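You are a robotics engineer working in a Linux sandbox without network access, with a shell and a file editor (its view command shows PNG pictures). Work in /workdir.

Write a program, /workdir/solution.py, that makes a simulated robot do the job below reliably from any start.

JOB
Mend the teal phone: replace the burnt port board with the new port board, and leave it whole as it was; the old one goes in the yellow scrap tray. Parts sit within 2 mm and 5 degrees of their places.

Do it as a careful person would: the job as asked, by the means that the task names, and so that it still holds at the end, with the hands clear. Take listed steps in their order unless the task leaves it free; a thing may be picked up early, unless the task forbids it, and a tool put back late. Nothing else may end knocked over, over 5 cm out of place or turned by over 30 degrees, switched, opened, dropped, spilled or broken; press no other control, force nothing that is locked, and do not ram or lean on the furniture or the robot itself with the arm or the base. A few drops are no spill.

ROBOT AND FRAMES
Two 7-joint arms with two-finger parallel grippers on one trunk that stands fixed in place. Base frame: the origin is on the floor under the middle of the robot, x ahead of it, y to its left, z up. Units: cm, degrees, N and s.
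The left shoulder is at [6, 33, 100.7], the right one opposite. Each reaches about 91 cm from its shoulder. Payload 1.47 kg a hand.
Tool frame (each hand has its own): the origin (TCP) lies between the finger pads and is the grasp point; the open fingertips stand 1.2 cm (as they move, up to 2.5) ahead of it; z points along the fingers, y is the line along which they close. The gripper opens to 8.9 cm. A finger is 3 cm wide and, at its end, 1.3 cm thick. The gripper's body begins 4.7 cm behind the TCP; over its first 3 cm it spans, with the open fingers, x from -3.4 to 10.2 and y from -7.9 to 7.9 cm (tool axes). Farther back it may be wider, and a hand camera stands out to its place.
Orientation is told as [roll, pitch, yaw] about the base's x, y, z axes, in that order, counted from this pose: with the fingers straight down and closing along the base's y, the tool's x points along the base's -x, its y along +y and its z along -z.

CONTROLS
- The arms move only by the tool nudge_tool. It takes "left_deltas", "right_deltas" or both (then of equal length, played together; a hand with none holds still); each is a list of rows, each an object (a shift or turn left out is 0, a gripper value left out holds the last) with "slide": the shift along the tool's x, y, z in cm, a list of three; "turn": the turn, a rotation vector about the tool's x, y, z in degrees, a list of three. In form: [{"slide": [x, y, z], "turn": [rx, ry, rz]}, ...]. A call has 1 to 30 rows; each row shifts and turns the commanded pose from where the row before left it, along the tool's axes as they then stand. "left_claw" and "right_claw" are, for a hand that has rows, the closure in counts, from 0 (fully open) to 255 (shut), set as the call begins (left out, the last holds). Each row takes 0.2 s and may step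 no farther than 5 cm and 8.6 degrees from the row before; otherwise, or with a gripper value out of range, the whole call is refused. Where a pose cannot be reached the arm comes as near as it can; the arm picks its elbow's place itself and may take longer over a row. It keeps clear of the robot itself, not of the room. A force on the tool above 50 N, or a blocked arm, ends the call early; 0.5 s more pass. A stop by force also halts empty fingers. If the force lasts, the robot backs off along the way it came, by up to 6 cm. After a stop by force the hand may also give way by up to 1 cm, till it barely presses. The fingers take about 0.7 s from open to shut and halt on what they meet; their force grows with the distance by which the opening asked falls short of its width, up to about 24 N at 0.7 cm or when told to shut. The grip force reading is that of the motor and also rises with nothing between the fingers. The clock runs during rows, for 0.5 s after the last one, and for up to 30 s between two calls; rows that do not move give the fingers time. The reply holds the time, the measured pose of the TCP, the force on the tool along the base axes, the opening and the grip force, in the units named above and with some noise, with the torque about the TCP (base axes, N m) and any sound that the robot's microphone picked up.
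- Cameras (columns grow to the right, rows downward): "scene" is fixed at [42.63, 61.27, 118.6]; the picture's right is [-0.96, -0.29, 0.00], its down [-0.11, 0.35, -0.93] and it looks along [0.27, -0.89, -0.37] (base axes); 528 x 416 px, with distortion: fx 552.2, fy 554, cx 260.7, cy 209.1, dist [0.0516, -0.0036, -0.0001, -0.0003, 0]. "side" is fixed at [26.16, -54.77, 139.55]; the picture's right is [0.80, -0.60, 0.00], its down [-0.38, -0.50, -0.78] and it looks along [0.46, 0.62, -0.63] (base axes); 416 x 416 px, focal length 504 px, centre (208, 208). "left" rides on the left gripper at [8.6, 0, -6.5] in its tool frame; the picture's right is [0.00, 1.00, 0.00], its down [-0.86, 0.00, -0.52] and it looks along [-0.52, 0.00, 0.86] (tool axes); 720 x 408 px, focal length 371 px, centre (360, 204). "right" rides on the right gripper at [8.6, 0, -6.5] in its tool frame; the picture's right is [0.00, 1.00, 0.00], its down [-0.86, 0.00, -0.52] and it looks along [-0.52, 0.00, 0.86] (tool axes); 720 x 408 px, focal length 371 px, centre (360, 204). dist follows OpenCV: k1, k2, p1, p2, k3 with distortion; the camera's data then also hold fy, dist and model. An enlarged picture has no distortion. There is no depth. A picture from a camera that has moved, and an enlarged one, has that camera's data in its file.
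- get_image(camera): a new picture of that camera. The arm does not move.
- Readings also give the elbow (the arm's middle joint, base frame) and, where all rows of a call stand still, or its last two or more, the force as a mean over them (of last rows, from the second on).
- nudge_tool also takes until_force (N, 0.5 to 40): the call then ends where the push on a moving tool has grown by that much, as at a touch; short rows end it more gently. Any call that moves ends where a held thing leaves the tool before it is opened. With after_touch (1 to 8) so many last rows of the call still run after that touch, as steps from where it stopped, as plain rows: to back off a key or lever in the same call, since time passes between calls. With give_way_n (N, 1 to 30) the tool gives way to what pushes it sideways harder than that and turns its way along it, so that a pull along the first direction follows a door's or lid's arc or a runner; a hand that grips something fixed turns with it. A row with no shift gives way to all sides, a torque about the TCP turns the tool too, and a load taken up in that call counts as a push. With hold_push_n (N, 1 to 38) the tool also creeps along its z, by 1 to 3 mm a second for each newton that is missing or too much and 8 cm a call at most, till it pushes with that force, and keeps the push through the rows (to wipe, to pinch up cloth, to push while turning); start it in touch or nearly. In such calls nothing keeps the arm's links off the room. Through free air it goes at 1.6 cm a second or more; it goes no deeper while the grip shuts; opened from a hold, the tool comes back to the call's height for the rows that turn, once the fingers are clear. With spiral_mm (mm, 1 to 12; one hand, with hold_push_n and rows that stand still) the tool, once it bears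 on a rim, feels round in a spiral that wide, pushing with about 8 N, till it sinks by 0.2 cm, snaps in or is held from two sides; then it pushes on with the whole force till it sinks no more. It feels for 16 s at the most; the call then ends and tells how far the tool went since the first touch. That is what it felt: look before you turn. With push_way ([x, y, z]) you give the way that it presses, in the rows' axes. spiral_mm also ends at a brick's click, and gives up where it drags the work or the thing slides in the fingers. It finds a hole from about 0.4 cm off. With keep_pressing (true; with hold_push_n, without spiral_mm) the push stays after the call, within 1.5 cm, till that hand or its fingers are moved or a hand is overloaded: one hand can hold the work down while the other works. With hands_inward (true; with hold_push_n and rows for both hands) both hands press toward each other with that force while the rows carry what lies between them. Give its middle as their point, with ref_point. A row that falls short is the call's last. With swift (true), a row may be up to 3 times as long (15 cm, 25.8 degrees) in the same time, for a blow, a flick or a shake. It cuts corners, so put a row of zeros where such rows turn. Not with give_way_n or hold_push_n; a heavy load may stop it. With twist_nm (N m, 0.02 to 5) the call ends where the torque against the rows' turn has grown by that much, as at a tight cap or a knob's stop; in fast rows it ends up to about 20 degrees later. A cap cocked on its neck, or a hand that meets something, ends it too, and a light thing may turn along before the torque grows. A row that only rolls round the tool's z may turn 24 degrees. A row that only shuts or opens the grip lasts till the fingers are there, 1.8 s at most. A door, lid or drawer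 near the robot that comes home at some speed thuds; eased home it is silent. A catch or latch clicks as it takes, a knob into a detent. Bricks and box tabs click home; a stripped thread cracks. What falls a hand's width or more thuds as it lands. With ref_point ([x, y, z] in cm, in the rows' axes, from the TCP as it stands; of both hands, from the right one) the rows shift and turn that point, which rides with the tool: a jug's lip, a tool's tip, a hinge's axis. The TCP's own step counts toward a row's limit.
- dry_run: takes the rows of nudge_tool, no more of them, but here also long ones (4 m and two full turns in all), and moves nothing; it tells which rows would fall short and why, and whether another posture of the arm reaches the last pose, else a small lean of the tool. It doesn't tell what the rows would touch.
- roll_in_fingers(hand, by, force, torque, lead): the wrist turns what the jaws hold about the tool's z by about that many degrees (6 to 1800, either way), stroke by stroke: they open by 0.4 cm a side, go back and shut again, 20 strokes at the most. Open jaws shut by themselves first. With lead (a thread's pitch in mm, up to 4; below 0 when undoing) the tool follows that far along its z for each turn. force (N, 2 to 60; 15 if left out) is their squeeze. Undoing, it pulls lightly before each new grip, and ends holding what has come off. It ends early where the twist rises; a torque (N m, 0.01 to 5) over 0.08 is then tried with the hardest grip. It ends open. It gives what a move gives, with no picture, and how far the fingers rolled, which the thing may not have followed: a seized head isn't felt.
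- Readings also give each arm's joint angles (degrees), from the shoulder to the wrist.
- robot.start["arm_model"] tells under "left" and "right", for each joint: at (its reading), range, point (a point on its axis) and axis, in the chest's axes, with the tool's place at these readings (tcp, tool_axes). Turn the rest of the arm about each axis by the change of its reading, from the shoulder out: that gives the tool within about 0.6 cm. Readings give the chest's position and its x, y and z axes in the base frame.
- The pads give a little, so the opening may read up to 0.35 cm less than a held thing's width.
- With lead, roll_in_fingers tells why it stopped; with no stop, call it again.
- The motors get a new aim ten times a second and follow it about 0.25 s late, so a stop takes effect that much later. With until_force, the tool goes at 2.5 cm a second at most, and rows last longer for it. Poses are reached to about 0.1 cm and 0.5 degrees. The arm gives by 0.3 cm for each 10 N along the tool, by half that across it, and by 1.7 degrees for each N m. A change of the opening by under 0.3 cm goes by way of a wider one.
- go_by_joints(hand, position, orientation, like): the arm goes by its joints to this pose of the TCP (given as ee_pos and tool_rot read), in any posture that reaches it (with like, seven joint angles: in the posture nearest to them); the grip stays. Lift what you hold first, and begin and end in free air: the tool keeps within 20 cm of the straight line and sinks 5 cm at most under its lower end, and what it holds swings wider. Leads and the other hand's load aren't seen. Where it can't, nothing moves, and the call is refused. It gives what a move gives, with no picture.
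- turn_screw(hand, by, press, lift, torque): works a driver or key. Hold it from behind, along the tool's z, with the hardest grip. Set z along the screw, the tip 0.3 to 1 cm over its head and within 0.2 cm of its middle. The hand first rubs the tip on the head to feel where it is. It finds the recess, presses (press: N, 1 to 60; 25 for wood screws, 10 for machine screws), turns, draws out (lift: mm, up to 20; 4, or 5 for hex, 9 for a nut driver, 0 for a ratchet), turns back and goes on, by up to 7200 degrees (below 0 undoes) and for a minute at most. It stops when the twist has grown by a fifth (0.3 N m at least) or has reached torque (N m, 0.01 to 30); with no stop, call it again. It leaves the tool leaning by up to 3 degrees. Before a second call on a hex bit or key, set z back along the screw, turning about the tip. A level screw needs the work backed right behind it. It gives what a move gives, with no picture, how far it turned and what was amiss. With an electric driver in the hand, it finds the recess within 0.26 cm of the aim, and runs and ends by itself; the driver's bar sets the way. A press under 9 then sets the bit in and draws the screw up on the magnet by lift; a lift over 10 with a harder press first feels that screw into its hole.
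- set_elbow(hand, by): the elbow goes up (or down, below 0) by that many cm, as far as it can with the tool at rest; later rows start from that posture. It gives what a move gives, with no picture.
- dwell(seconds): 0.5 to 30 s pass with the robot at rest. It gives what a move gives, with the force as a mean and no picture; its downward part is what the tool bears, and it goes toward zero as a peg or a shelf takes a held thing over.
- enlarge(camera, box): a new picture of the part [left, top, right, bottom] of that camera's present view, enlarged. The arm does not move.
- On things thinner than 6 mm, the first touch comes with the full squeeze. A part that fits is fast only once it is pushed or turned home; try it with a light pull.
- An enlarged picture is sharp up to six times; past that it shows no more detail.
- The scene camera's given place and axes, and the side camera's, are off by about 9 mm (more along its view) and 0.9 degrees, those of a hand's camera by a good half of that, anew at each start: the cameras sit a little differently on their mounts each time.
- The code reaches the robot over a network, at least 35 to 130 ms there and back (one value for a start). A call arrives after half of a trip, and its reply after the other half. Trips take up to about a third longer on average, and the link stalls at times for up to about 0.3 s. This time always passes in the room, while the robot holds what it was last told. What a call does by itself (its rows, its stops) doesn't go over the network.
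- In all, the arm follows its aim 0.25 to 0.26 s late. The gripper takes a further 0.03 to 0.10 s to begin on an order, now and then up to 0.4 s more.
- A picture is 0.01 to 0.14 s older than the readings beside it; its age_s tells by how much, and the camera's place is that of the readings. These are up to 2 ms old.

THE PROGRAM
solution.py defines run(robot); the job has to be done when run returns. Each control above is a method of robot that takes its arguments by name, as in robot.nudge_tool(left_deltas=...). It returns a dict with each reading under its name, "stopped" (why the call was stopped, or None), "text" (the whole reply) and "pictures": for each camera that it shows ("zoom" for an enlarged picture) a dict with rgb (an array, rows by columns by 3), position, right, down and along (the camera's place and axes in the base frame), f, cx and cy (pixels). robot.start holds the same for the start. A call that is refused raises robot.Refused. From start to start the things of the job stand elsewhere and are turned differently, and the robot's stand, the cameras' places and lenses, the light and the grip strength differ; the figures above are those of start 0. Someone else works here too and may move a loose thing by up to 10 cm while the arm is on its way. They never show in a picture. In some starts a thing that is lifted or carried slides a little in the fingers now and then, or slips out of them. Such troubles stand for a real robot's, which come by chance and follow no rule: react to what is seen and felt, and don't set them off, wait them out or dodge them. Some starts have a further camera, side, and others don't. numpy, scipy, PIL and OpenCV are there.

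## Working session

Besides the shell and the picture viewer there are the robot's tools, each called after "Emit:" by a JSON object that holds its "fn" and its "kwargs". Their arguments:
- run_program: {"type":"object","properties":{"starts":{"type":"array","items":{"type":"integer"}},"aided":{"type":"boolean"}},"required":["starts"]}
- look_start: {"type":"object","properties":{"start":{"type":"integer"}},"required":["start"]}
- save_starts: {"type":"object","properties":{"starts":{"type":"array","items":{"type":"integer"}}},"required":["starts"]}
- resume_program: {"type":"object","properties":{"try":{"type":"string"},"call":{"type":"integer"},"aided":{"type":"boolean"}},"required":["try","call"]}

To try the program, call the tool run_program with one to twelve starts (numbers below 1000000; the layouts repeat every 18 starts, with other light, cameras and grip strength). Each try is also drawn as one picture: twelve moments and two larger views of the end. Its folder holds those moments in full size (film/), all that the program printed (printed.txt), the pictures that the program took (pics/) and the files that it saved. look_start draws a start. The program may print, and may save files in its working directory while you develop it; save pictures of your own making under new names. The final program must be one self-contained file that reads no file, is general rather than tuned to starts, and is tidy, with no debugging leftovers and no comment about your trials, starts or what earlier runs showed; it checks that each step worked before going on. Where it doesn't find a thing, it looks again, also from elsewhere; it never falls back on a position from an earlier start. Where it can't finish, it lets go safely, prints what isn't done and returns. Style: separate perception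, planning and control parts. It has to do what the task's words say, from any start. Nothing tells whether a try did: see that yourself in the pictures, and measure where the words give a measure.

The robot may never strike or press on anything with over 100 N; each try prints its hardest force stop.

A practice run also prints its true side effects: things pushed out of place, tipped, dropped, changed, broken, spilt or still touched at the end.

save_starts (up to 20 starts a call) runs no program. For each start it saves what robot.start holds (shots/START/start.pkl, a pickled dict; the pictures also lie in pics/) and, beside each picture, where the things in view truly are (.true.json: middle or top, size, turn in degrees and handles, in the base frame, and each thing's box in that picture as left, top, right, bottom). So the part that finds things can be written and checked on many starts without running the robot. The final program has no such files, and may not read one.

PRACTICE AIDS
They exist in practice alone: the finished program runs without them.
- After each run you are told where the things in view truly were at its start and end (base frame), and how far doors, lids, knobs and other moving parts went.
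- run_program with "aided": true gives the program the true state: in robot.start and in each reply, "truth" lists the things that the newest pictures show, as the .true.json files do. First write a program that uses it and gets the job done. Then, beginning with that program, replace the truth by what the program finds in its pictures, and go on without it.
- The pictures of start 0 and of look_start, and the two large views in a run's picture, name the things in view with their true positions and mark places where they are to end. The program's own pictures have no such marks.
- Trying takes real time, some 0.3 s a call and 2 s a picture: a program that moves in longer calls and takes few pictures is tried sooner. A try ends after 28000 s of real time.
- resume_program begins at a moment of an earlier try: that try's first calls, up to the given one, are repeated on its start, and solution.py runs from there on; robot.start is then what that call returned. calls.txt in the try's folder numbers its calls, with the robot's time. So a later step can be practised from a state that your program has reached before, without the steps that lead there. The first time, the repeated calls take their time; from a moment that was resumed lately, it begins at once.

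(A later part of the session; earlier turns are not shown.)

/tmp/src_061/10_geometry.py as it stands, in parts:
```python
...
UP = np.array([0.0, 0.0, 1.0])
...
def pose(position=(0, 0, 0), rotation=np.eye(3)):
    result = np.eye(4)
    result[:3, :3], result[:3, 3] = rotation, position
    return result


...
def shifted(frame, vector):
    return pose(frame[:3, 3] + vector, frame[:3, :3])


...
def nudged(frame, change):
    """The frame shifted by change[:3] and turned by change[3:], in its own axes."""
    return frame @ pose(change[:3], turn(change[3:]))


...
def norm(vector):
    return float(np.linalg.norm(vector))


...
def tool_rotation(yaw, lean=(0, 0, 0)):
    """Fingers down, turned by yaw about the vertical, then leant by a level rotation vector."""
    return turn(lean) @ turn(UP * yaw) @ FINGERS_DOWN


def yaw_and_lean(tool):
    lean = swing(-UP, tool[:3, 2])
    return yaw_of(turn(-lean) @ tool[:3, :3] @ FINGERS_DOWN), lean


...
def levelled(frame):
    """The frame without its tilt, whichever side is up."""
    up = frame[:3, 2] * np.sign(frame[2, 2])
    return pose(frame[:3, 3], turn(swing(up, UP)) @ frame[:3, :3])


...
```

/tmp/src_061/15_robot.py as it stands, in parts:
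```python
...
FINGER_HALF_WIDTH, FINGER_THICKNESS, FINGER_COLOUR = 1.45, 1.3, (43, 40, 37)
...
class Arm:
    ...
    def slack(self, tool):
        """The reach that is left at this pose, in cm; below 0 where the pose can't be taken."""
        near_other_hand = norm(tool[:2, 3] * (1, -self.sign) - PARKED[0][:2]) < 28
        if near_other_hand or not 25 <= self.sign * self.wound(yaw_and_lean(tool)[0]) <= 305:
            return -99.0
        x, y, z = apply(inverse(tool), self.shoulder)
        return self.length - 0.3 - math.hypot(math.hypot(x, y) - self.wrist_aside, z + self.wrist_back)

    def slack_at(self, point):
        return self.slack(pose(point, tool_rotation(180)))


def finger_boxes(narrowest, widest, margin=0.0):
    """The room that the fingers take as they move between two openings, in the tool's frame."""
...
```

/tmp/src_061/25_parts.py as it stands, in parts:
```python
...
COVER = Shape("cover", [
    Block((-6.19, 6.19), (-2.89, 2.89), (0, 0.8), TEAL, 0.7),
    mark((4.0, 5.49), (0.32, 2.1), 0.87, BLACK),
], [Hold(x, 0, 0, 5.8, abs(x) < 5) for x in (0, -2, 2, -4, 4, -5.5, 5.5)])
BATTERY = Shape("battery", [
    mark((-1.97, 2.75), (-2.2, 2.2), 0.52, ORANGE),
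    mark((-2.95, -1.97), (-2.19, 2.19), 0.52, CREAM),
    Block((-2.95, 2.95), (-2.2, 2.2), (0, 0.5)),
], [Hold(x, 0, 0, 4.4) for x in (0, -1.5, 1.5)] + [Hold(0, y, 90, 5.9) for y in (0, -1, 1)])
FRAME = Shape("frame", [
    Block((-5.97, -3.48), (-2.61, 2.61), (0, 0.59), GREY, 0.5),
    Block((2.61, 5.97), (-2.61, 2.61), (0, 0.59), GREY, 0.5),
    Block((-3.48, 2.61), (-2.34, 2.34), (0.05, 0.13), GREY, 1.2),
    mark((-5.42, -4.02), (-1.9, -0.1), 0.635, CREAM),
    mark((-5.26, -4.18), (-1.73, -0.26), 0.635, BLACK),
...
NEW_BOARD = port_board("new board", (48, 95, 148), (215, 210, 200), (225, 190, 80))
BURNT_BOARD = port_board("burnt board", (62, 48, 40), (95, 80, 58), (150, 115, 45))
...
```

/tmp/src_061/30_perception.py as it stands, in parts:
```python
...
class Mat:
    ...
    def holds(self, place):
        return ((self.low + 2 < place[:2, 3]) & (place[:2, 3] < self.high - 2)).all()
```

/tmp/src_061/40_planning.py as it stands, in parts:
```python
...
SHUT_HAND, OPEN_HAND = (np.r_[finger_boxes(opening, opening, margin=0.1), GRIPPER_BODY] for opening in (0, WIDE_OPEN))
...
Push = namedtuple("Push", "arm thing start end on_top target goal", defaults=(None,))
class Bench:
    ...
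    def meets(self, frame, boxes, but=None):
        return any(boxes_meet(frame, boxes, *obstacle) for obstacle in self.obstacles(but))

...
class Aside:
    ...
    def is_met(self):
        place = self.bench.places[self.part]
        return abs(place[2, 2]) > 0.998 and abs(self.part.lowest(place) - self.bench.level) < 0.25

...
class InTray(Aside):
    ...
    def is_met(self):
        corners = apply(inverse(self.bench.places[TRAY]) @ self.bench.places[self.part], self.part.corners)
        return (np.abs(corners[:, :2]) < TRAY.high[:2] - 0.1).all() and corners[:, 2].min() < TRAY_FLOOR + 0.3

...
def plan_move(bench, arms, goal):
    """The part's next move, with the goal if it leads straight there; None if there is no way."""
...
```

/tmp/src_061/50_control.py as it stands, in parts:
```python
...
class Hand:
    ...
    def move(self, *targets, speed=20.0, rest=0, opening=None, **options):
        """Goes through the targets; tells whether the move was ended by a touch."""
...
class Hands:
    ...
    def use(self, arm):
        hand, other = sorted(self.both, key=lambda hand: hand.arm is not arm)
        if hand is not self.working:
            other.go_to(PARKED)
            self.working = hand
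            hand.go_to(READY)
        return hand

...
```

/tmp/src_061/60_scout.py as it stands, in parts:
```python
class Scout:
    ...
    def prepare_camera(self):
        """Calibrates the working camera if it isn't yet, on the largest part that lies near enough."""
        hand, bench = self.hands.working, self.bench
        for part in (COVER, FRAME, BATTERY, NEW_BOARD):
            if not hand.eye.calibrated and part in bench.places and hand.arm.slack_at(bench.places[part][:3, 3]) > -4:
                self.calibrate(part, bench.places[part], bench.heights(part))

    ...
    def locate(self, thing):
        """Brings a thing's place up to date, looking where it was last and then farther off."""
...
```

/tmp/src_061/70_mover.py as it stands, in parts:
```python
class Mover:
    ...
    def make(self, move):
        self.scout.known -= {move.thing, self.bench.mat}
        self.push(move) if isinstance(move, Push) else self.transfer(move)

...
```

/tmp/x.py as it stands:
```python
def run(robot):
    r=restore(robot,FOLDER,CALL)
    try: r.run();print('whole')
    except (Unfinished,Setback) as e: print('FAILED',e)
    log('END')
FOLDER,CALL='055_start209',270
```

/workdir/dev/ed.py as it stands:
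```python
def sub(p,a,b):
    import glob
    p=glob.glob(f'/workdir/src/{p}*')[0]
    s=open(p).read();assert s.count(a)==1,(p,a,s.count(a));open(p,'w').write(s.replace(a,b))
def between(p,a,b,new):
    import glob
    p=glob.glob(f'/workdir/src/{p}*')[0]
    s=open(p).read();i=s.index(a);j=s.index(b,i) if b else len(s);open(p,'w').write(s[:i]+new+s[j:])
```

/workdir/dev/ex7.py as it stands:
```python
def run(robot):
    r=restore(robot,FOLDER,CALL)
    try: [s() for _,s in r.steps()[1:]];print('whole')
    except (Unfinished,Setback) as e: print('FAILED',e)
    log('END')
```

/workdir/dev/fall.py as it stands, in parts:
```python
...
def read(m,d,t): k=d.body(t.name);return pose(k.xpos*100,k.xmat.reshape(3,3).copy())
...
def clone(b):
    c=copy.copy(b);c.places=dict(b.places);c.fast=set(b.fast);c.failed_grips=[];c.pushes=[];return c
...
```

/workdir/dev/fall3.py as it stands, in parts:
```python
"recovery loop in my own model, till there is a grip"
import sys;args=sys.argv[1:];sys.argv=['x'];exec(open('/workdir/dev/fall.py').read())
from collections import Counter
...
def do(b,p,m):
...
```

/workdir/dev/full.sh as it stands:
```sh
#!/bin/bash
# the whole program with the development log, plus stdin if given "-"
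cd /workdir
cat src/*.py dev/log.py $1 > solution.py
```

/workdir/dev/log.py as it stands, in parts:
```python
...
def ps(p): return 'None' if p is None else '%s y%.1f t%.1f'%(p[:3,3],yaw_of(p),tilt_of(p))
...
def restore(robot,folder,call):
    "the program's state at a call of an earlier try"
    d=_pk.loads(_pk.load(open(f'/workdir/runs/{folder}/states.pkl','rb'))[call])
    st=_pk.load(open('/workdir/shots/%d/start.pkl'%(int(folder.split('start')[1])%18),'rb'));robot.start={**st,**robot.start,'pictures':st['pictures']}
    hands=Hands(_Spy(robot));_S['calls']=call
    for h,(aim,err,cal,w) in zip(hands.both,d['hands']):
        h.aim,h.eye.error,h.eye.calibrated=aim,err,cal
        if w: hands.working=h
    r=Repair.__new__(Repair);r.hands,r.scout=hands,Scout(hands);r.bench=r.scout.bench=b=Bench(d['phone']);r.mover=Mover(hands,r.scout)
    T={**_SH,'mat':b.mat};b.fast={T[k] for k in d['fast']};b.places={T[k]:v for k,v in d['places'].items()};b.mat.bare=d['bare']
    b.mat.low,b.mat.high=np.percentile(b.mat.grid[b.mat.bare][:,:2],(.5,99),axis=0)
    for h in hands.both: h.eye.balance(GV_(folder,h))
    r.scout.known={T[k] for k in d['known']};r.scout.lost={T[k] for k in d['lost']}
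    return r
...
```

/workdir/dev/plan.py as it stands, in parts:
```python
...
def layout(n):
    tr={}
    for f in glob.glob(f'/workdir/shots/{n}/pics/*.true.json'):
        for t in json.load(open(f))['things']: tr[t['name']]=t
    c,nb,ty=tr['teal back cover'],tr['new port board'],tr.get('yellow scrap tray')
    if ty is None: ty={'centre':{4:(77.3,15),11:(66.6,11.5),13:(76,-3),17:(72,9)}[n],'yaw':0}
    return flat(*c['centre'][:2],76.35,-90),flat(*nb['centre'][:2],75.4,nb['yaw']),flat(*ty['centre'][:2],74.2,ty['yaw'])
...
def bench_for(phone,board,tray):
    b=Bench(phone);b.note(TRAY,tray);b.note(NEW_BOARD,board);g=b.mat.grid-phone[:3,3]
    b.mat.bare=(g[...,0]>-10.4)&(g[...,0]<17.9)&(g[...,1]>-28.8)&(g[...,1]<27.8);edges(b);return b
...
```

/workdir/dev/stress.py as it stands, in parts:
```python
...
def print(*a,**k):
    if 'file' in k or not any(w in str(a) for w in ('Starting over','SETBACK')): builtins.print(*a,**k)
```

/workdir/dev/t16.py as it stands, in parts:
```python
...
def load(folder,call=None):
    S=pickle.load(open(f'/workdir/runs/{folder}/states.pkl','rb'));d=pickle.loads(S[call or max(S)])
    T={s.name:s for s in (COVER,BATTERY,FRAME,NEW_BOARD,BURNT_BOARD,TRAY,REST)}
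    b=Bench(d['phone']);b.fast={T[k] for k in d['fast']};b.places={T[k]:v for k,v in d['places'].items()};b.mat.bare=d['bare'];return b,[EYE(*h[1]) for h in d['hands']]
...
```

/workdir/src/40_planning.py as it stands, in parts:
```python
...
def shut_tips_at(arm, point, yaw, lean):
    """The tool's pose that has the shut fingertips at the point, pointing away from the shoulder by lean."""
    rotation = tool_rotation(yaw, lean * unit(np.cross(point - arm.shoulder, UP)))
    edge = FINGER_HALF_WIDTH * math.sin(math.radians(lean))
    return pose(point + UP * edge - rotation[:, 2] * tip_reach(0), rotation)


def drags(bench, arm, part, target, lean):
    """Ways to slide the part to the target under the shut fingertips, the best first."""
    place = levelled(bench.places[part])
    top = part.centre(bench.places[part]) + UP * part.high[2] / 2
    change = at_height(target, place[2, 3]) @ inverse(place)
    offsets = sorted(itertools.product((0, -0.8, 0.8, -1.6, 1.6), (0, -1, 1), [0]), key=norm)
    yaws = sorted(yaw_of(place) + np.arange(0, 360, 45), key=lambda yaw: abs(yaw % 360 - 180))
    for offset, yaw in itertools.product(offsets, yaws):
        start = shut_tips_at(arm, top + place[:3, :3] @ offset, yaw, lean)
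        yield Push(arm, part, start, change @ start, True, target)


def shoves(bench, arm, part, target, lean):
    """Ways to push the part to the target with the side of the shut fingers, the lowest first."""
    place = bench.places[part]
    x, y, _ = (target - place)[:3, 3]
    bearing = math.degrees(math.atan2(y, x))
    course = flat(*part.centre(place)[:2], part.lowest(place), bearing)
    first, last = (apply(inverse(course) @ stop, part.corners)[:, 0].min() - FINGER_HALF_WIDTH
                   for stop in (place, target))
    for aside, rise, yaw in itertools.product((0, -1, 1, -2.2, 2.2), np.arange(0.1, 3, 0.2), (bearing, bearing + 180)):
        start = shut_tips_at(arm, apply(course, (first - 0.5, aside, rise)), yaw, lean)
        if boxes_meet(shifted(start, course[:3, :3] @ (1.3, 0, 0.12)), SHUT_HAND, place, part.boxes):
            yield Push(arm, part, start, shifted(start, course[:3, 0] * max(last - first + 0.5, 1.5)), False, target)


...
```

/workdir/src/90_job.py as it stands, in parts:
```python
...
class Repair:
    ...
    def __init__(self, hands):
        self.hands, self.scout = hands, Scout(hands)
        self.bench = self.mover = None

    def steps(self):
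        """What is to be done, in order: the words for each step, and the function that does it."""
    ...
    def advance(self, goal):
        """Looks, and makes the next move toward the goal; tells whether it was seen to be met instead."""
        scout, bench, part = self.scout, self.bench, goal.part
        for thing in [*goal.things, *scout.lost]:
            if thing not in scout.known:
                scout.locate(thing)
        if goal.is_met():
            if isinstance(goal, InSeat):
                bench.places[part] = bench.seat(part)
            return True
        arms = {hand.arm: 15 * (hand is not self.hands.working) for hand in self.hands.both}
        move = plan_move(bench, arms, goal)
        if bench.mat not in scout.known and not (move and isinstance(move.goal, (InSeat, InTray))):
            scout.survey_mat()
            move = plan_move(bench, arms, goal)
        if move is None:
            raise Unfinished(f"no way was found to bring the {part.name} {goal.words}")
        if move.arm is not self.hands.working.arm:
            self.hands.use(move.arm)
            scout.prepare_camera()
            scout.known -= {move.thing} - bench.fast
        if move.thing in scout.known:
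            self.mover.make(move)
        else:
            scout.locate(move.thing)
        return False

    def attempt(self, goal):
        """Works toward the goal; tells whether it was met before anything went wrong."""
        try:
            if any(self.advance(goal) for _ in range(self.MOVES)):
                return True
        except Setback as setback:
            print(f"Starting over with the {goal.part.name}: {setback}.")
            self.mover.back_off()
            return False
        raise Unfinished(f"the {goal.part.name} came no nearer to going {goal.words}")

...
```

```bash
cd /workdir/dev; cat > /tmp/e.py <<'EOF'
import sys;sys.path.insert(0,'/workdir/dev')
from ed import *
sub('90','''        self.bench = self.mover = None
''','''        self.bench = self.mover = None
        self.changed_hands = False
''')
between('90','''        if move.arm is not self.hands.working.arm:''','    def attempt','''        self.begin(move)
        return False

    def begin(self, move):
        """Makes the move, or first has the thing looked at anew; a hand that takes over does that once."""
        scout = self.scout
        if move.arm is not self.hands.working.arm:
            self.hands.use(move.arm)
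            scout.prepare_camera()
            if not self.changed_hands and move.thing not in self.bench.fast:
                scout.known.discard(move.thing)
            self.changed_hands = True
        if move.thing in scout.known:
            self.changed_hands = False
            self.mover.make(move)
        else:
            scout.locate(move.thing)

''')
EOF
python /tmp/e.py; sed -i 's/r=Repair.__new__(Repair);r.hands,r.scout=hands,Scout(hands);/r=Repair(hands);/' log.py
cat > move1.py <<'EOF'
"parts that someone has moved"
import sys;A_=sys.argv[1:];src=open('/workdir/dev/fall3.py').read().split('sel=[')[0];exec(src)
rng=np.random.default_rng(int(A_[0]));R=Counter()
for n in range(int(A_[0])%2,18,2):
    b=bench_for(*layout(n));w=max(A,key=lambda a:a.slack(pose(b.phone[:3,3],tool_rotation(180))));cal={w}
    for G,p in ((Aside,COVER),(Aside,BATTERY),(Aside,FRAME),(InTray,BURNT_BOARD),(InSeat,NEW_BOARD),(InSeat,FRAME),(InSeat,BATTERY),(InSeat,COVER)):
        g=G(b,p)
        while not g.is_met():
            m=plan_move(b,{a:15*(a is not w) for a in A},g);w=m.arm;cal.add(w)
            if G is InSeat and b.places[p][2,3]<74.5:
              for _ in range(int(A_[1])):
                c=clone(b)
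                for _ in range(200):
                    a=rng.uniform(0,6.28);P=nudged(shifted(b.places[p],rng.uniform(5,10)*np.array([math.cos(a),math.sin(a),0])),(0,0,0,0,0,rng.uniform(-15,15)))
                    if b.mat.holds(P) and not b.meets(shifted(P,.05*UP),np.array([(p.low-(.7,.7,0),p.high+(.7,.7,0))]),p): break
                c.places[p]=P;h=G(c,p);out=[];ww=w;ok=False;cc=set(cal)
                for k in range(10):
                    Q=c.places[p]
                    if h.is_met(): ok=True;break
                    mm=plan_move(c,{a:15*(a is not ww) for a in A},h)
                    if mm is None: out.append('NONE');break
                    ww=mm.arm;t=mm.thing
                    if ww not in cc and not any(ww.slack_at(c.places[x][:3,3])>-4 for x in (COVER,FRAME,BATTERY,NEW_BOARD)): out.append('UNCAL')
                    cc.add(ww)
                    if isinstance(mm,Push):
                        do(c,t,mm);out.append('%s%s%.0f>%.1f/l%.0f'%('D' if mm.on_top else 'S',ww.side[0],norm((mm.end-mm.start)[:3,3]),norm((c.places[p]-Q)[:2,3]),norm(yaw_and_lean(mm.start)[1])))
                    elif mm.goal: c.places[p]=mm.target;c.fast.add(p);out.append('seat%s%.0f'%(ww.side[0],mm.grip.cost))
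                    else: c.places[p]=levelled(mm.target);out.append('c%s%.0f'%(ww.side[0],mm.grip.cost))
                R[ok,len(out)]+=1
                if not ok or any(o[0] in 'DSU' for o in out) or len(out)>2: print(n,p.name,ps(P),*out,'ok' if ok else 'FAIL',flush=True)
            b.fast.discard(p);b.places[p]=m.target
            if m.goal and G is InSeat and p is not NEW_BOARD: b.fast.add(p)
print(sorted(R.items()))
EOF
(python move1.py 0 4 > /tmp/m0.txt 2>&1 & python move1.py 1 4 > /tmp/m1.txt 2>&1; wait); cat /tmp/m0.txt /tmp/m1.txt | cut -c1-170
```

```text
0 cover [ 77.07 -15.32  74.2 ] y-83 t0 Sr3>2.6/l15 seatr2 ok
0 cover [ 78.47 -20.5   74.2 ] y-76 t0 Sr4>3.7/l30 seatr2 ok
4 frame [82.6 32.3 74.2] y-92 t0 Sl7>6.5/l30 seatl2 ok
4 frame [82.01 35.19 74.2 ] y-97 t0 Sl5>3.2/l30 seatl9 ok
4 frame [79.4  37.67 74.2 ] y-88 t0 Sl4>3.0/l30 seatl2 ok
4 frame [81.62 26.91 74.2 ] y-90 t0 Sl5>2.9/l30 seatl9 ok
6 frame [66.48 -0.77 74.2 ] y-85 t0 Dr3>0.3/l0 Sr5>0.4/l15 NONE FAIL
6 frame [ 64.44 -15.26  74.2 ] y-94 t0 Dr2>0.9/l0 Sr2>1.5/l0 cr18 seatr2 ok
16 cover [77.43 18.15 74.2 ] y-97 t0 Sl3>2.6/l15 seatl2 ok
16 cover [77.71 15.67 74.2 ] y-101 t0 Sl4>3.7/l30 seatl2 ok
[((False, 3), 1), ((True, 1), 98), ((True, 2), 12), ((True, 4), 1)]
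3 new board [ 67.56 -13.65  74.2 ] y3 t0 Dr2>2.2/l0 cr9 seatl2 ok
3 new board [ 67.43 -15.03  74.2 ] y-14 t0 Dr1>1.3/l0 cr9 seatl2 ok
3 new board [63.48 -0.08 74.2 ] y-1 t0 Dl3>2.2/l0 seatl2 ok
[((True, 1), 103), ((True, 2), 11), ((True, 3), 2)]
```

```bash
cd /workdir/dev; cat > /tmp/e.py <<'EOF'
import sys;sys.path.insert(0,'/workdir/dev')
from ed import *
sub('40','''    edge = FINGER_HALF_WIDTH * math.sin(math.radians(lean))
''','''    edge = np.abs(rotation[2, :2]) @ (FINGER_HALF_WIDTH, FINGER_THICKNESS)
''')
sub('40','''        yield Push(arm, part, start, change @ start, True, target)
''','''        to_lower_edge = start[:2, :2] @ np.clip(-8 * start[2, :2], -FINGER_THICKNESS, FINGER_THICKNESS)
        start = shifted(start, (*-to_lower_edge, 0))
        yield Push(arm, part, start, change @ start, True, target)
''')
sub('40','''    for aside, rise, yaw in itertools.product((0, -1, 1, -2.2, 2.2)''','''    middle_of_fingers = finger_boxes(0, 0) * (1, 0.6, 1)
    for aside, rise, yaw in itertools.product((0, -1, 1, -2.2, 2.2)''')
sub('40','(1.3, 0, 0.12)), SHUT_HAND, place','(1.4, 0, 0.12)), middle_of_fingers, place')
EOF
python /tmp/e.py; cd ..; python - <<'EOF'
import pickle
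print(sorted(pickle.load(open('/workdir/runs/061_start1402/states.pkl','rb')))[8:18])
EOF
cd dev; python t20.py show; cd ..;  (cat dev/ex7.py | sed 's/steps()\[1:\]/steps()[5:]/'; echo "FOLDER,CALL='061_start1402',173") > /tmp/x.py; dev/full.sh /tmp/x.py
```

```text
[128, 152, 158, 161, 167, 173, 183, 219, 230, 241]
209 <class 'x.Push'> 4.176578998565674
212 <class 'x.Push'> 7.630681276321411
```

```bash
cd /workdir; ls; wc -l src/*.py; tail -30 solution.py; cat dev/full.sh
```

```text
dev
log.txt
pics
runs
shots
solution.py
src
start0
tools_sum.py
  124 src/10_geometry.py
   61 src/15_robot.py
  111 src/20_shapes.py
   69 src/25_parts.py
  267 src/30_perception.py
  452 src/40_planning.py
  178 src/50_control.py
  131 src/60_scout.py
  124 src/70_mover.py
  109 src/90_job.py
 1626 total
    for h in hands.both: h.eye.balance(GV_(folder,h))
    r.scout.known={T[k] for k in d['known']};r.scout.lost={T[k] for k in d['lost']}
    return r
def drop(r,part,xy,lean=(0,0,0),spin=0,more=0):
    "takes the part and lets it fall over xy"
    b=r.bench
    if part not in r.scout.known: r.scout.locate(part)
    ways=pick_ups(b,{r.hands.working.arm:0},part,list(grips(part,b.places[part][2,2]<0)))
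    for _ in range(3):
        try: grip=r.mover.take(part,ways[0][2]);break
        except Setback: r.mover.back_off();r.scout.locate(part);ways=pick_ups(b,{r.hands.working.arm:0},part,list(grips(part,b.places[part][2,2]<0)))
    h=r.hands.working
    h.move(overhead(b,part,grip,h.aim),speed=3)
    y=h.arm.sign*np.clip(abs(h.arm.wound(yaw_and_lean(h.aim)[0]))+spin,40,290)
    t=pose((0,0,70),tool_rotation(y,lean));t[:2,3]=np.array(xy)-part.centre(t@grip.in_hand)[:2]
    h.move(overhead(b,part,grip,t,more),speed=14,rest=1)
    h.held_width=None;h.move(rest=2,opening=grip.width+2)
    b.places[part]=flat(*xy,b.level);r.scout.lost.add(part);r.scout.known-={part,b.mat};r.mover.back_off()
def scenario(r,goal,name,*a,**k):
    r.scout.known.discard(r.bench.mat)
    t=_S['clock'];log('SCENARIO',name,a,k)
    try:
        drop(r,goal.part,*a,**k);t=_S['clock'];p=_S['pic'];r.reach(goal);print(name,'ok %.0fs'%(_S['clock']-t),'pic',p);return True
    except (Unfinished,Setback) as e: print(name,'FAILED at %.0f'%_S['clock'],e);return False
def run(robot):
    r=restore(robot,FOLDER,CALL)
    try: [s() for _,s in r.steps()[5:]];print('whole')
    except (Unfinished,Setback) as e: print('FAILED',e)
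    log('END')
FOLDER,CALL='061_start1402',173
#!/bin/bash
# the whole program with the development log, plus stdin if given "-"
cd /workdir
cat src/*.py dev/log.py $1 > solution.py
```

Emit:
{"fn": "resume_program", "kwargs": {"try": "061_start1402", "call": 173}}

```text
start 1402: the program ran to its end; ended at 562 s after 159 calls; force stops 0; side effects: none; picture: runs/062_start1402/film.png
truly, at the start (base frame, cm): new port board middle [60.9, -20.8, 75.6], turned 12.0 degrees; teal back cover middle [63.0, 1.0, 76.8], turned -90.0 degrees; scrap top [75.5, -18.0, 74.6], turned -90.0 degrees; board rest middle [60.9, -20.8, 74.8], turned -78.0 degrees; orange phone middle [59.0, -41.0, 74.6], turned -86.0 degrees; new phone screen middle [74.0, -42.0, 75.6], turned 90.0 degrees; screen rest middle [74.0, -42.0, 74.8], turned -90.0 degrees; yellow scrap tray middle [75.5, -18.0, 75.1], turned -90.0 degrees; screen press middle [62.5, -61.0, 76.5], turned -90.0 degrees
truly, at the end (base frame, cm): new port board middle [60.8, -20.8, 75.6], turned 12.0 degrees; teal back cover middle [63.0, 1.0, 76.8], turned -90.0 degrees; burnt port board middle [75.5, -18.0, 74.8], turned -90.0 degrees; scrap top [75.5, -18.0, 74.6], turned -90.0 degrees; yellow scrap tray middle [75.5, -18.0, 75.1], turned -90.0 degrees; board rest middle [60.9, -20.8, 74.8], turned -78.0 degrees; new phone screen middle [74.0, -42.0, 75.6], turned 90.0 degrees; screen rest middle [74.0, -42.0, 74.8], turned -90.0 degrees; screen carton middle [95.0, -30.0, 77.0], turned -88.0 degrees; orange phone middle [59.0, -41.0, 74.6], turned -86.0 degrees; phone leaflet middle [94.8, 2.6, 87.3], turned -90.0 degrees
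whole
```

```bash
cd /workdir; cat src/10_geometry.py src/15_robot.py src/20_shapes.py src/25_parts.py
```

```text
import contextlib
import itertools
import math
import re
from collections import namedtuple

import cv2
import numpy as np
from scipy import ndimage
from scipy.spatial.transform import Rotation

# ======================================================================
# Geometry: poses are 4 x 4 matrices, in cm and degrees
# ======================================================================

UP = np.array([0.0, 0.0, 1.0])
FINGERS_DOWN = np.diag([-1.0, 1.0, -1.0])


def turn(vector):
    return Rotation.from_rotvec(vector, degrees=True).as_matrix()


def turn_of(rotation):
    return Rotation.from_matrix(rotation).as_rotvec(degrees=True)


def pose(position=(0, 0, 0), rotation=np.eye(3)):
    result = np.eye(4)
    result[:3, :3], result[:3, 3] = rotation, position
    return result


def flat(x, y, z, yaw=0.0):
    return pose((x, y, z), turn(UP * yaw))


def inverse(frame):
    return pose(-frame[:3, :3].T @ frame[:3, 3], frame[:3, :3].T)


def apply(frame, points):
    return np.asarray(points, float) @ frame[:3, :3].T + frame[:3, 3]


def shifted(frame, vector):
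    return pose(frame[:3, 3] + vector, frame[:3, :3])


def at_height(frame, z):
    return pose((*frame[:2, 3], z), frame[:3, :3])


def nudged(frame, change):
    """The frame shifted by change[:3] and turned by change[3:], in its own axes."""
    return frame @ pose(change[:3], turn(change[3:]))


def difference(frame, other):
    """The change that nudges frame onto other."""
    between = inverse(frame) @ other
    return np.r_[between[:3, 3], turn_of(between[:3, :3])]


def yaw_of(frame):
    return math.degrees(math.atan2(frame[1, 0], frame[0, 0]))


def tilt_of(frame):
    return math.degrees(math.acos(np.clip(frame[2, 2], -1, 1)))


def is_flipped(frame):
    return bool(frame[2, 2] < 0)


def norm(vector):
    return float(np.linalg.norm(vector))


def unit(vector):
    return np.asarray(vector, float) / max(norm(vector), 1e-9)


def swing(start, end):
    """The shortest rotation vector that takes one direction to another."""
    axis = np.cross(start, end)
    return unit(axis) * math.degrees(math.atan2(norm(axis), np.dot(start, end)))


def tool_rotation(yaw, lean=(0, 0, 0)):
    """Fingers down, turned by yaw about the vertical, then leant by a level rotation vector."""
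    return turn(lean) @ turn(UP * yaw) @ FINGERS_DOWN


def yaw_and_lean(tool):
    lean = swing(-UP, tool[:3, 2])
    return yaw_of(turn(-lean) @ tool[:3, :3] @ FINGERS_DOWN), lean


def upright(tool):
    return pose(tool[:3, 3], tool_rotation(yaw_and_lean(tool)[0]))


def levelled(frame):
    """The frame without its tilt, whichever side is up."""
    up = frame[:3, 2] * np.sign(frame[2, 2])
    return pose(frame[:3, 3], turn(swing(up, UP)) @ frame[:3, :3])


def corners_of(boxes):
    return np.array([corner for box in boxes for corner in itertools.product(*box.T)])


def boxes_meet(frame, boxes, other_frame, other_boxes):
    """Whether any box of one set cuts any of the other; a box is its lowest and its highest corner."""
    first, second = frame[:3, :3].T, other_frame[:3, :3].T
    axes = np.r_[first, second, np.cross(first[:, None], second).reshape(9, 3)]
    (middle, half), (other_middle, other_half) = (
        (apply(place, corners.mean(1)) @ axes.T, np.ptp(corners, axis=1) / 2 @ np.abs(axes @ place[:3, :3]).T)
        for place, corners in ((frame, boxes), (other_frame, other_boxes)))
    return bool((np.abs(middle[:, None] - other_middle) <= half[:, None] + other_half + 1e-9).all(2).any())


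# ======================================================================
# The robot's build
# ======================================================================

CAMERA_MOUNT = pose((8.6, 0, -6.5), turn((0, -31.15, 0)) @ turn((0, 0, 90)))
CLEAR_SIGHT = (22, 0)
OPENINGS = (0, 1.9, 3.67, 4.68, 5.8, 6.47, 7.5, 8.9)
TIP_REACHES = (2.45, 2.51, 2.45, 2.34, 2.15, 1.99, 1.75, 1.24)
CLAW_COUNTS = (255, 200, 150, 120, 90, 70, 40, 0)
WIDE_OPEN = OPENINGS[-1]
FINGER_HALF_WIDTH, FINGER_THICKNESS, FINGER_COLOUR = 1.45, 1.3, (43, 40, 37)
GRIPPER_BODY = np.array([[(-3.6, -8.1, -7.7), (10.4, 8.1, -4.5)], [(-5.5, -8.1, -25.0), (11.5, 8.1, -7.7)]])

# Poses in free air for the left hand, mirrored for the right: x, y, z and yaw, and the joint angles to be near.
READY = (52, 20, 100, 90), (45, 20, -25, 110, 10, 65, -75)
PARKED = (34, 42, 103, 90), (5, -10, -10, 120, 0, 70, -90)


def tip_reach(opening):
    """How far the fingertips stand ahead of the TCP."""
    return float(np.interp(opening, OPENINGS, TIP_REACHES))


class Arm:
    """Which tool poses one arm can take."""

    def __init__(self, start, side):
        model = start["arm_model"][side]
        points = np.array(model["point"])
        wrist = np.array(model["tool_axes"]) @ (points[5] - model["tcp"])
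        self.side = side
        self.sign = 1 if side == "left" else -1
        self.shoulder = start["chest position"] + points[0] @ np.array(start["chest axes"])
        self.length = norm(points[3] - points[0]) + norm(points[5] - points[3])
        self.wrist_back, self.wrist_aside = -wrist[2], norm(wrist[:2])

    def wound(self, yaw):
        """The yaw counted the way the last joint gets there."""
        return self.sign * ((self.sign * yaw + 15) % 360 - 15)

    def slack(self, tool):
        """The reach that is left at this pose, in cm; below 0 where the pose can't be taken."""
        near_other_hand = norm(tool[:2, 3] * (1, -self.sign) - PARKED[0][:2]) < 28
        if near_other_hand or not 25 <= self.sign * self.wound(yaw_and_lean(tool)[0]) <= 305:
            return -99.0
        x, y, z = apply(inverse(tool), self.shoulder)
        return self.length - 0.3 - math.hypot(math.hypot(x, y) - self.wrist_aside, z + self.wrist_back)

    def slack_at(self, point):
        return self.slack(pose(point, tool_rotation(180)))


def finger_boxes(narrowest, widest, margin=0.0):
    """The room that the fingers take as they move between two openings, in the tool's frame."""
    inner, outer, tip = narrowest / 2, widest / 2 + FINGER_THICKNESS + margin, tip_reach(narrowest)
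    half = FINGER_HALF_WIDTH + margin
    boxes = np.array([[(-half, inner, tip - 1.6), (half, outer, tip)],
                      [(-half, inner, -5.0), (half, outer + 1.1, tip - 1.6)]])
    return np.r_[boxes, np.sort(boxes * (1, -1, 1), axis=1)]


# ======================================================================
# What the things look like
# ======================================================================

Block = namedtuple("Block", "x y z colour corner", defaults=(None, 0.0))
Hold = namedtuple("Hold", "x y yaw width firm", defaults=(True,))


def shade(rgb):
    """Colour as two tints and a brightness, on a scale where light changes it little."""
    red, green, blue = np.moveaxis(np.log(np.asarray(rgb, np.float32) + 20), -1, 0)
    return np.stack([1.1 * (red - green), 0.9 * (blue - green), 0.18 * (red + green + blue)], -1)


def unlikeness(shades, model):
    """How far shades are from a model's shade; gloss may wash out nearly half of its tint."""
    tint = model[..., :2]
    share = np.clip((shades[..., :2] * tint).sum(-1) / (np.square(tint).sum(-1) + 1e-6), 0.6, 1.1)
    return np.hypot(np.linalg.norm(shades[..., :2] - share[..., None] * tint, axis=-1), shades[..., 2] - model[..., 2])


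def outline(block, spacing):
    """Points round a block, clear of its corners, each with its outward direction."""
    points, outward = [], []
    for across, along in ((0, 1), (1, 0)):
        low, high = block[along]
        clear = max(block.corner, 0.15 * min(high - low, 0.8))
        count = max(1, round((high - low - 2 * clear) / spacing))
        for place in low + clear + (high - low - 2 * clear) * (np.arange(count) + 0.5) / count:
            for edge, sign in zip(block[across], (-1, 1)):
                points.append(np.eye(3)[across] * edge + np.eye(3)[along] * place)
                outward.append(np.eye(3)[across] * sign)
    return np.array(points), np.array(outward)


def bounds(blocks):
    """The blocks' lowest and highest corners."""
    return np.array([block[:3] for block in blocks], float).transpose(0, 2, 1)


def screened(points, eye, boxes):
    """Which points have one of the boxes between them and the eye."""
    way = (eye - points)[:, None] + 1e-9
    low, high = (boxes[:, 0] - points[:, None]) / way, (boxes[:, 1] - points[:, None]) / way
    return (np.maximum(np.minimum(low, high).max(2), 0) < np.maximum(low, high).min(2)).any(1)


class Shape:
    """A thing as blocks about the middle of its foot, with the holds by which it may be taken, best first.

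    The first block has the thing's main colour. One with no height is a print; one with no colour only takes room.
    A thing that tumbles is small enough to land upside down.
    """

    def __init__(self, name, blocks, holds=(), tumbles=False):
        self.name, self.holds = name, holds
        self.flips = (False, True) if tumbles else (False,)
        self.blocks = [block for block in blocks if block.colour]
        self.colours = list(dict.fromkeys(block.colour for block in self.blocks))
        self.boxes = bounds([block for block in blocks if block.z[1] > block.z[0]])
        self.low, self.high = self.boxes[:, 0].min(0), self.boxes[:, 1].max(0)
        self.middle = (self.low + self.high) / 2
        self.radius = norm(self.high - self.middle)
        self.corners = corners_of(np.array([(self.low, self.high)]))
        columns = []
        for block in self.blocks:
            points, outward = outline(block, min(0.3, self.radius / 16))
            printed = block.z[0] == block.z[1]
            for height, face in ((block.z[1], 1), (block.z[0], -1))[:1 if printed else 2]:
                columns += [(point + UP * height, way, face, printed, shade(block.colour), len(points) ** -0.5)
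                            for point, way in zip(points, outward)]
        self.points, self.outward, self.face, self.printed, self.shades, self.weights = map(np.array, zip(*columns))

    def side_up(self, flipped):
        """The thing's frame as it lies on a level surface at the origin."""
        return pose(UP * self.high[2], FINGERS_DOWN * (-1, -1, 1)) if flipped else np.eye(4)

    def centre(self, place):
        return apply(place, self.middle)

    def lowest(self, place):
        return apply(place, self.corners)[:, 2].min()

    def edges_seen_from(self, eye):
        """The edge points that show as a print's border or a block's silhouette."""
        to_eye = eye - self.points
        face_shows = to_eye[:, 2] * self.face > 0
        side_shows = (to_eye * self.outward).sum(1) > 0
        shows = np.where(self.printed, face_shows, face_shows != side_shows)
        just_outside = self.points + 0.02 * self.outward + 0.02 * UP * np.sign(to_eye[:, 2:])
        return np.flatnonzero(shows & ~screened(just_outside, eye, self.boxes))

    def stencil(self, cell, flipped):
        """The view from above as weights, a layer for each colour.

        The first layer sums to one inside the outline, and counts against its colour in a ring round it.
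        The other layers together sum to less than one, the more the larger their colours show.
        """
        steps = np.arange(-(count := math.ceil(self.radius / cell) + 3), count + 1) * cell
        x, y = np.meshgrid(steps, -steps if flipped else steps)
        layers = np.zeros((*x.shape, len(self.colours)), np.float32)
        for block in sorted(self.blocks, key=lambda block: -block.z[0] if flipped else block.z[1]):
            inside = (block.x[0] < x) & (x < block.x[1]) & (block.y[0] < y) & (y < block.y[1])
            layers[inside] = np.eye(len(self.colours))[self.colours.index(block.colour)]
        covered = layers.any(2)
        ring = ndimage.binary_dilation(covered, iterations=3) & ~ndimage.binary_dilation(covered)
        layers[..., 0] = layers[..., 0] / layers[..., 0].sum() - 2 * ring / ring.sum()
        layers[..., 1:] /= math.sqrt(layers[..., 1:].sum() * covered.sum()) + 1
        return layers


def mark(x, y, z, colour):
    return Block(x, y, (z, z), colour)


def mirrored(x, y, z):
    """A colourless block and its mirror image across the x axis."""
    return [Block(x, y, z), Block(x, (-y[1], -y[0]), z)]


def port_board(name, base, metal, pad):
    return Shape(name, [
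        Block((-0.8, 0.8), (-1.9, 1.9), (0, 0.11), base, 0.2),
        Block((-0.14, 0.78), (-0.68, 0.68), (0.11, 0.43), metal),
        Block((-0.77, -0.25), (-0.38, 0.38), (0.11, 0.42), metal),
        Block((0.01, 0.39), (1.11, 1.49), (0.11, 0.21), pad),
        Block((0.2, 0.5), (-1.6, -0.9), (0.11, 0.18), BLACK),
    ], [Hold(0, y, 90, 1.6, abs(y) < 1.5) for y in (0, -1, 1, -1.6, 1.6)], tumbles=True)


TEAL, BLACK, CREAM, WHITE = (45, 145, 135), (42, 42, 40), (225, 215, 180), (215, 212, 208)
GREY, ORANGE, COPPER, YELLOW = (92, 95, 93), (218, 145, 48), (228, 155, 85), (205, 158, 25)

COVER = Shape("cover", [
    Block((-6.19, 6.19), (-2.89, 2.89), (0, 0.8), TEAL, 0.7),
    mark((4.0, 5.49), (0.32, 2.1), 0.87, BLACK),
], [Hold(x, 0, 0, 5.8, abs(x) < 5) for x in (0, -2, 2, -4, 4, -5.5, 5.5)])
BATTERY = Shape("battery", [
    mark((-1.97, 2.75), (-2.2, 2.2), 0.52, ORANGE),
    mark((-2.95, -1.97), (-2.19, 2.19), 0.52, CREAM),
    Block((-2.95, 2.95), (-2.2, 2.2), (0, 0.5)),
], [Hold(x, 0, 0, 4.4) for x in (0, -1.5, 1.5)] + [Hold(0, y, 90, 5.9) for y in (0, -1, 1)])
FRAME = Shape("frame", [
    Block((-5.97, -3.48), (-2.61, 2.61), (0, 0.59), GREY, 0.5),
    Block((2.61, 5.97), (-2.61, 2.61), (0, 0.59), GREY, 0.5),
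    Block((-3.48, 2.61), (-2.34, 2.34), (0.05, 0.13), GREY, 1.2),
    mark((-5.42, -4.02), (-1.9, -0.1), 0.635, CREAM),
    mark((-5.26, -4.18), (-1.73, -0.26), 0.635, BLACK),
    mark((3.77, 5.49), (-2.0, 0.21), 0.635, COPPER),
    *mirrored((-3.4, -2.4), (2.25, 2.45), (0, 0.4)), *mirrored((1.6, 2.6), (2.25, 2.45), (0, 0.4)),
], [Hold(x, 0, 0, 5.22, abs(x) < 5) for x in (4.3, -4.7, 5.6, -5.6)])
NEW_BOARD = port_board("new board", (48, 95, 148), (215, 210, 200), (225, 190, 80))
BURNT_BOARD = port_board("burnt board", (62, 48, 40), (95, 80, 58), (150, 115, 45))
REST = Shape("board rest", [Block((-1.7, 1.7), (-2.9, 2.9), (0, 0.3), WHITE),
                            *mirrored((-0.45, 0.45), (0.75, 1.6), (0, 1.2))])
TRAY = Shape("scrap tray", [Block((-5, 5), (-4, 4), (0, 1.75), YELLOW, 0.8)])
TRAY_WALL, TRAY_FLOOR = 0.3, 0.4
TRAY_WALLS = bounds([*mirrored((-5, 5), (4 - TRAY_WALL, 4), (0, 1.8)), Block((-5, 5), (-4, 4), (0, TRAY_FLOOR)),
                     Block((-5, TRAY_WALL - 5), (-4, 4), (0, 1.8)), Block((5 - TRAY_WALL, 5), (-4, 4), (0, 1.8))])

# The opened phone in its holder, in the frame of the cover as it sits on the phone.
PHONE_HEIGHT = 2.15
PHONE = Shape("phone", [
    Block((-6.21, 6.21), (-2.9, 2.9), (-0.22, -0.04), BLACK, 0.7),
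    mark((-1.83, 2.21), (-0.42, 2.02), 0, WHITE),
    mark((-4.03, 3.25), (-1.57, -0.83), 0, (215, 135, 50)),
    Block((3.25, 5.6), (-2.1, 2.1), (-0.05, 0.35)),
    *mirrored((-6.05, -3.9), (1.55, 2.15), (-0.05, 0.23)),
    Block((-5.9, 5.9), (-2.6, 2.6), (-0.2, -0.01)),
    Block((-6.25, 6.25), (-2.9, 2.9), (-1.4, -0.15)),
    Block((-7.5, 7.5), (-1.9, 1.9), (-1.4, -0.15)),
    Block((-8.45, 8.45), (-2.95, 2.95), (-2.2, -1.35)),
    Block((-10.35, 10.35), (-1.15, 1.15), (-2.2, -1.2)),
    Block((7.5, 10.0), (-0.6, 0.6), (-1.4, -0.2)),
])
PHONE_BODY = bounds([Block((-6.1, 6.1), (-2.9, 2.9), (-0.8, -0.15))])
SEATS = {COVER: flat(0, 0, 0), BATTERY: flat(-0.41, 0, 0.15), FRAME: flat(0, 0, 0),
         NEW_BOARD: flat(-4.97, 0, 0), BURNT_BOARD: flat(-4.97, 0, 0)}
```

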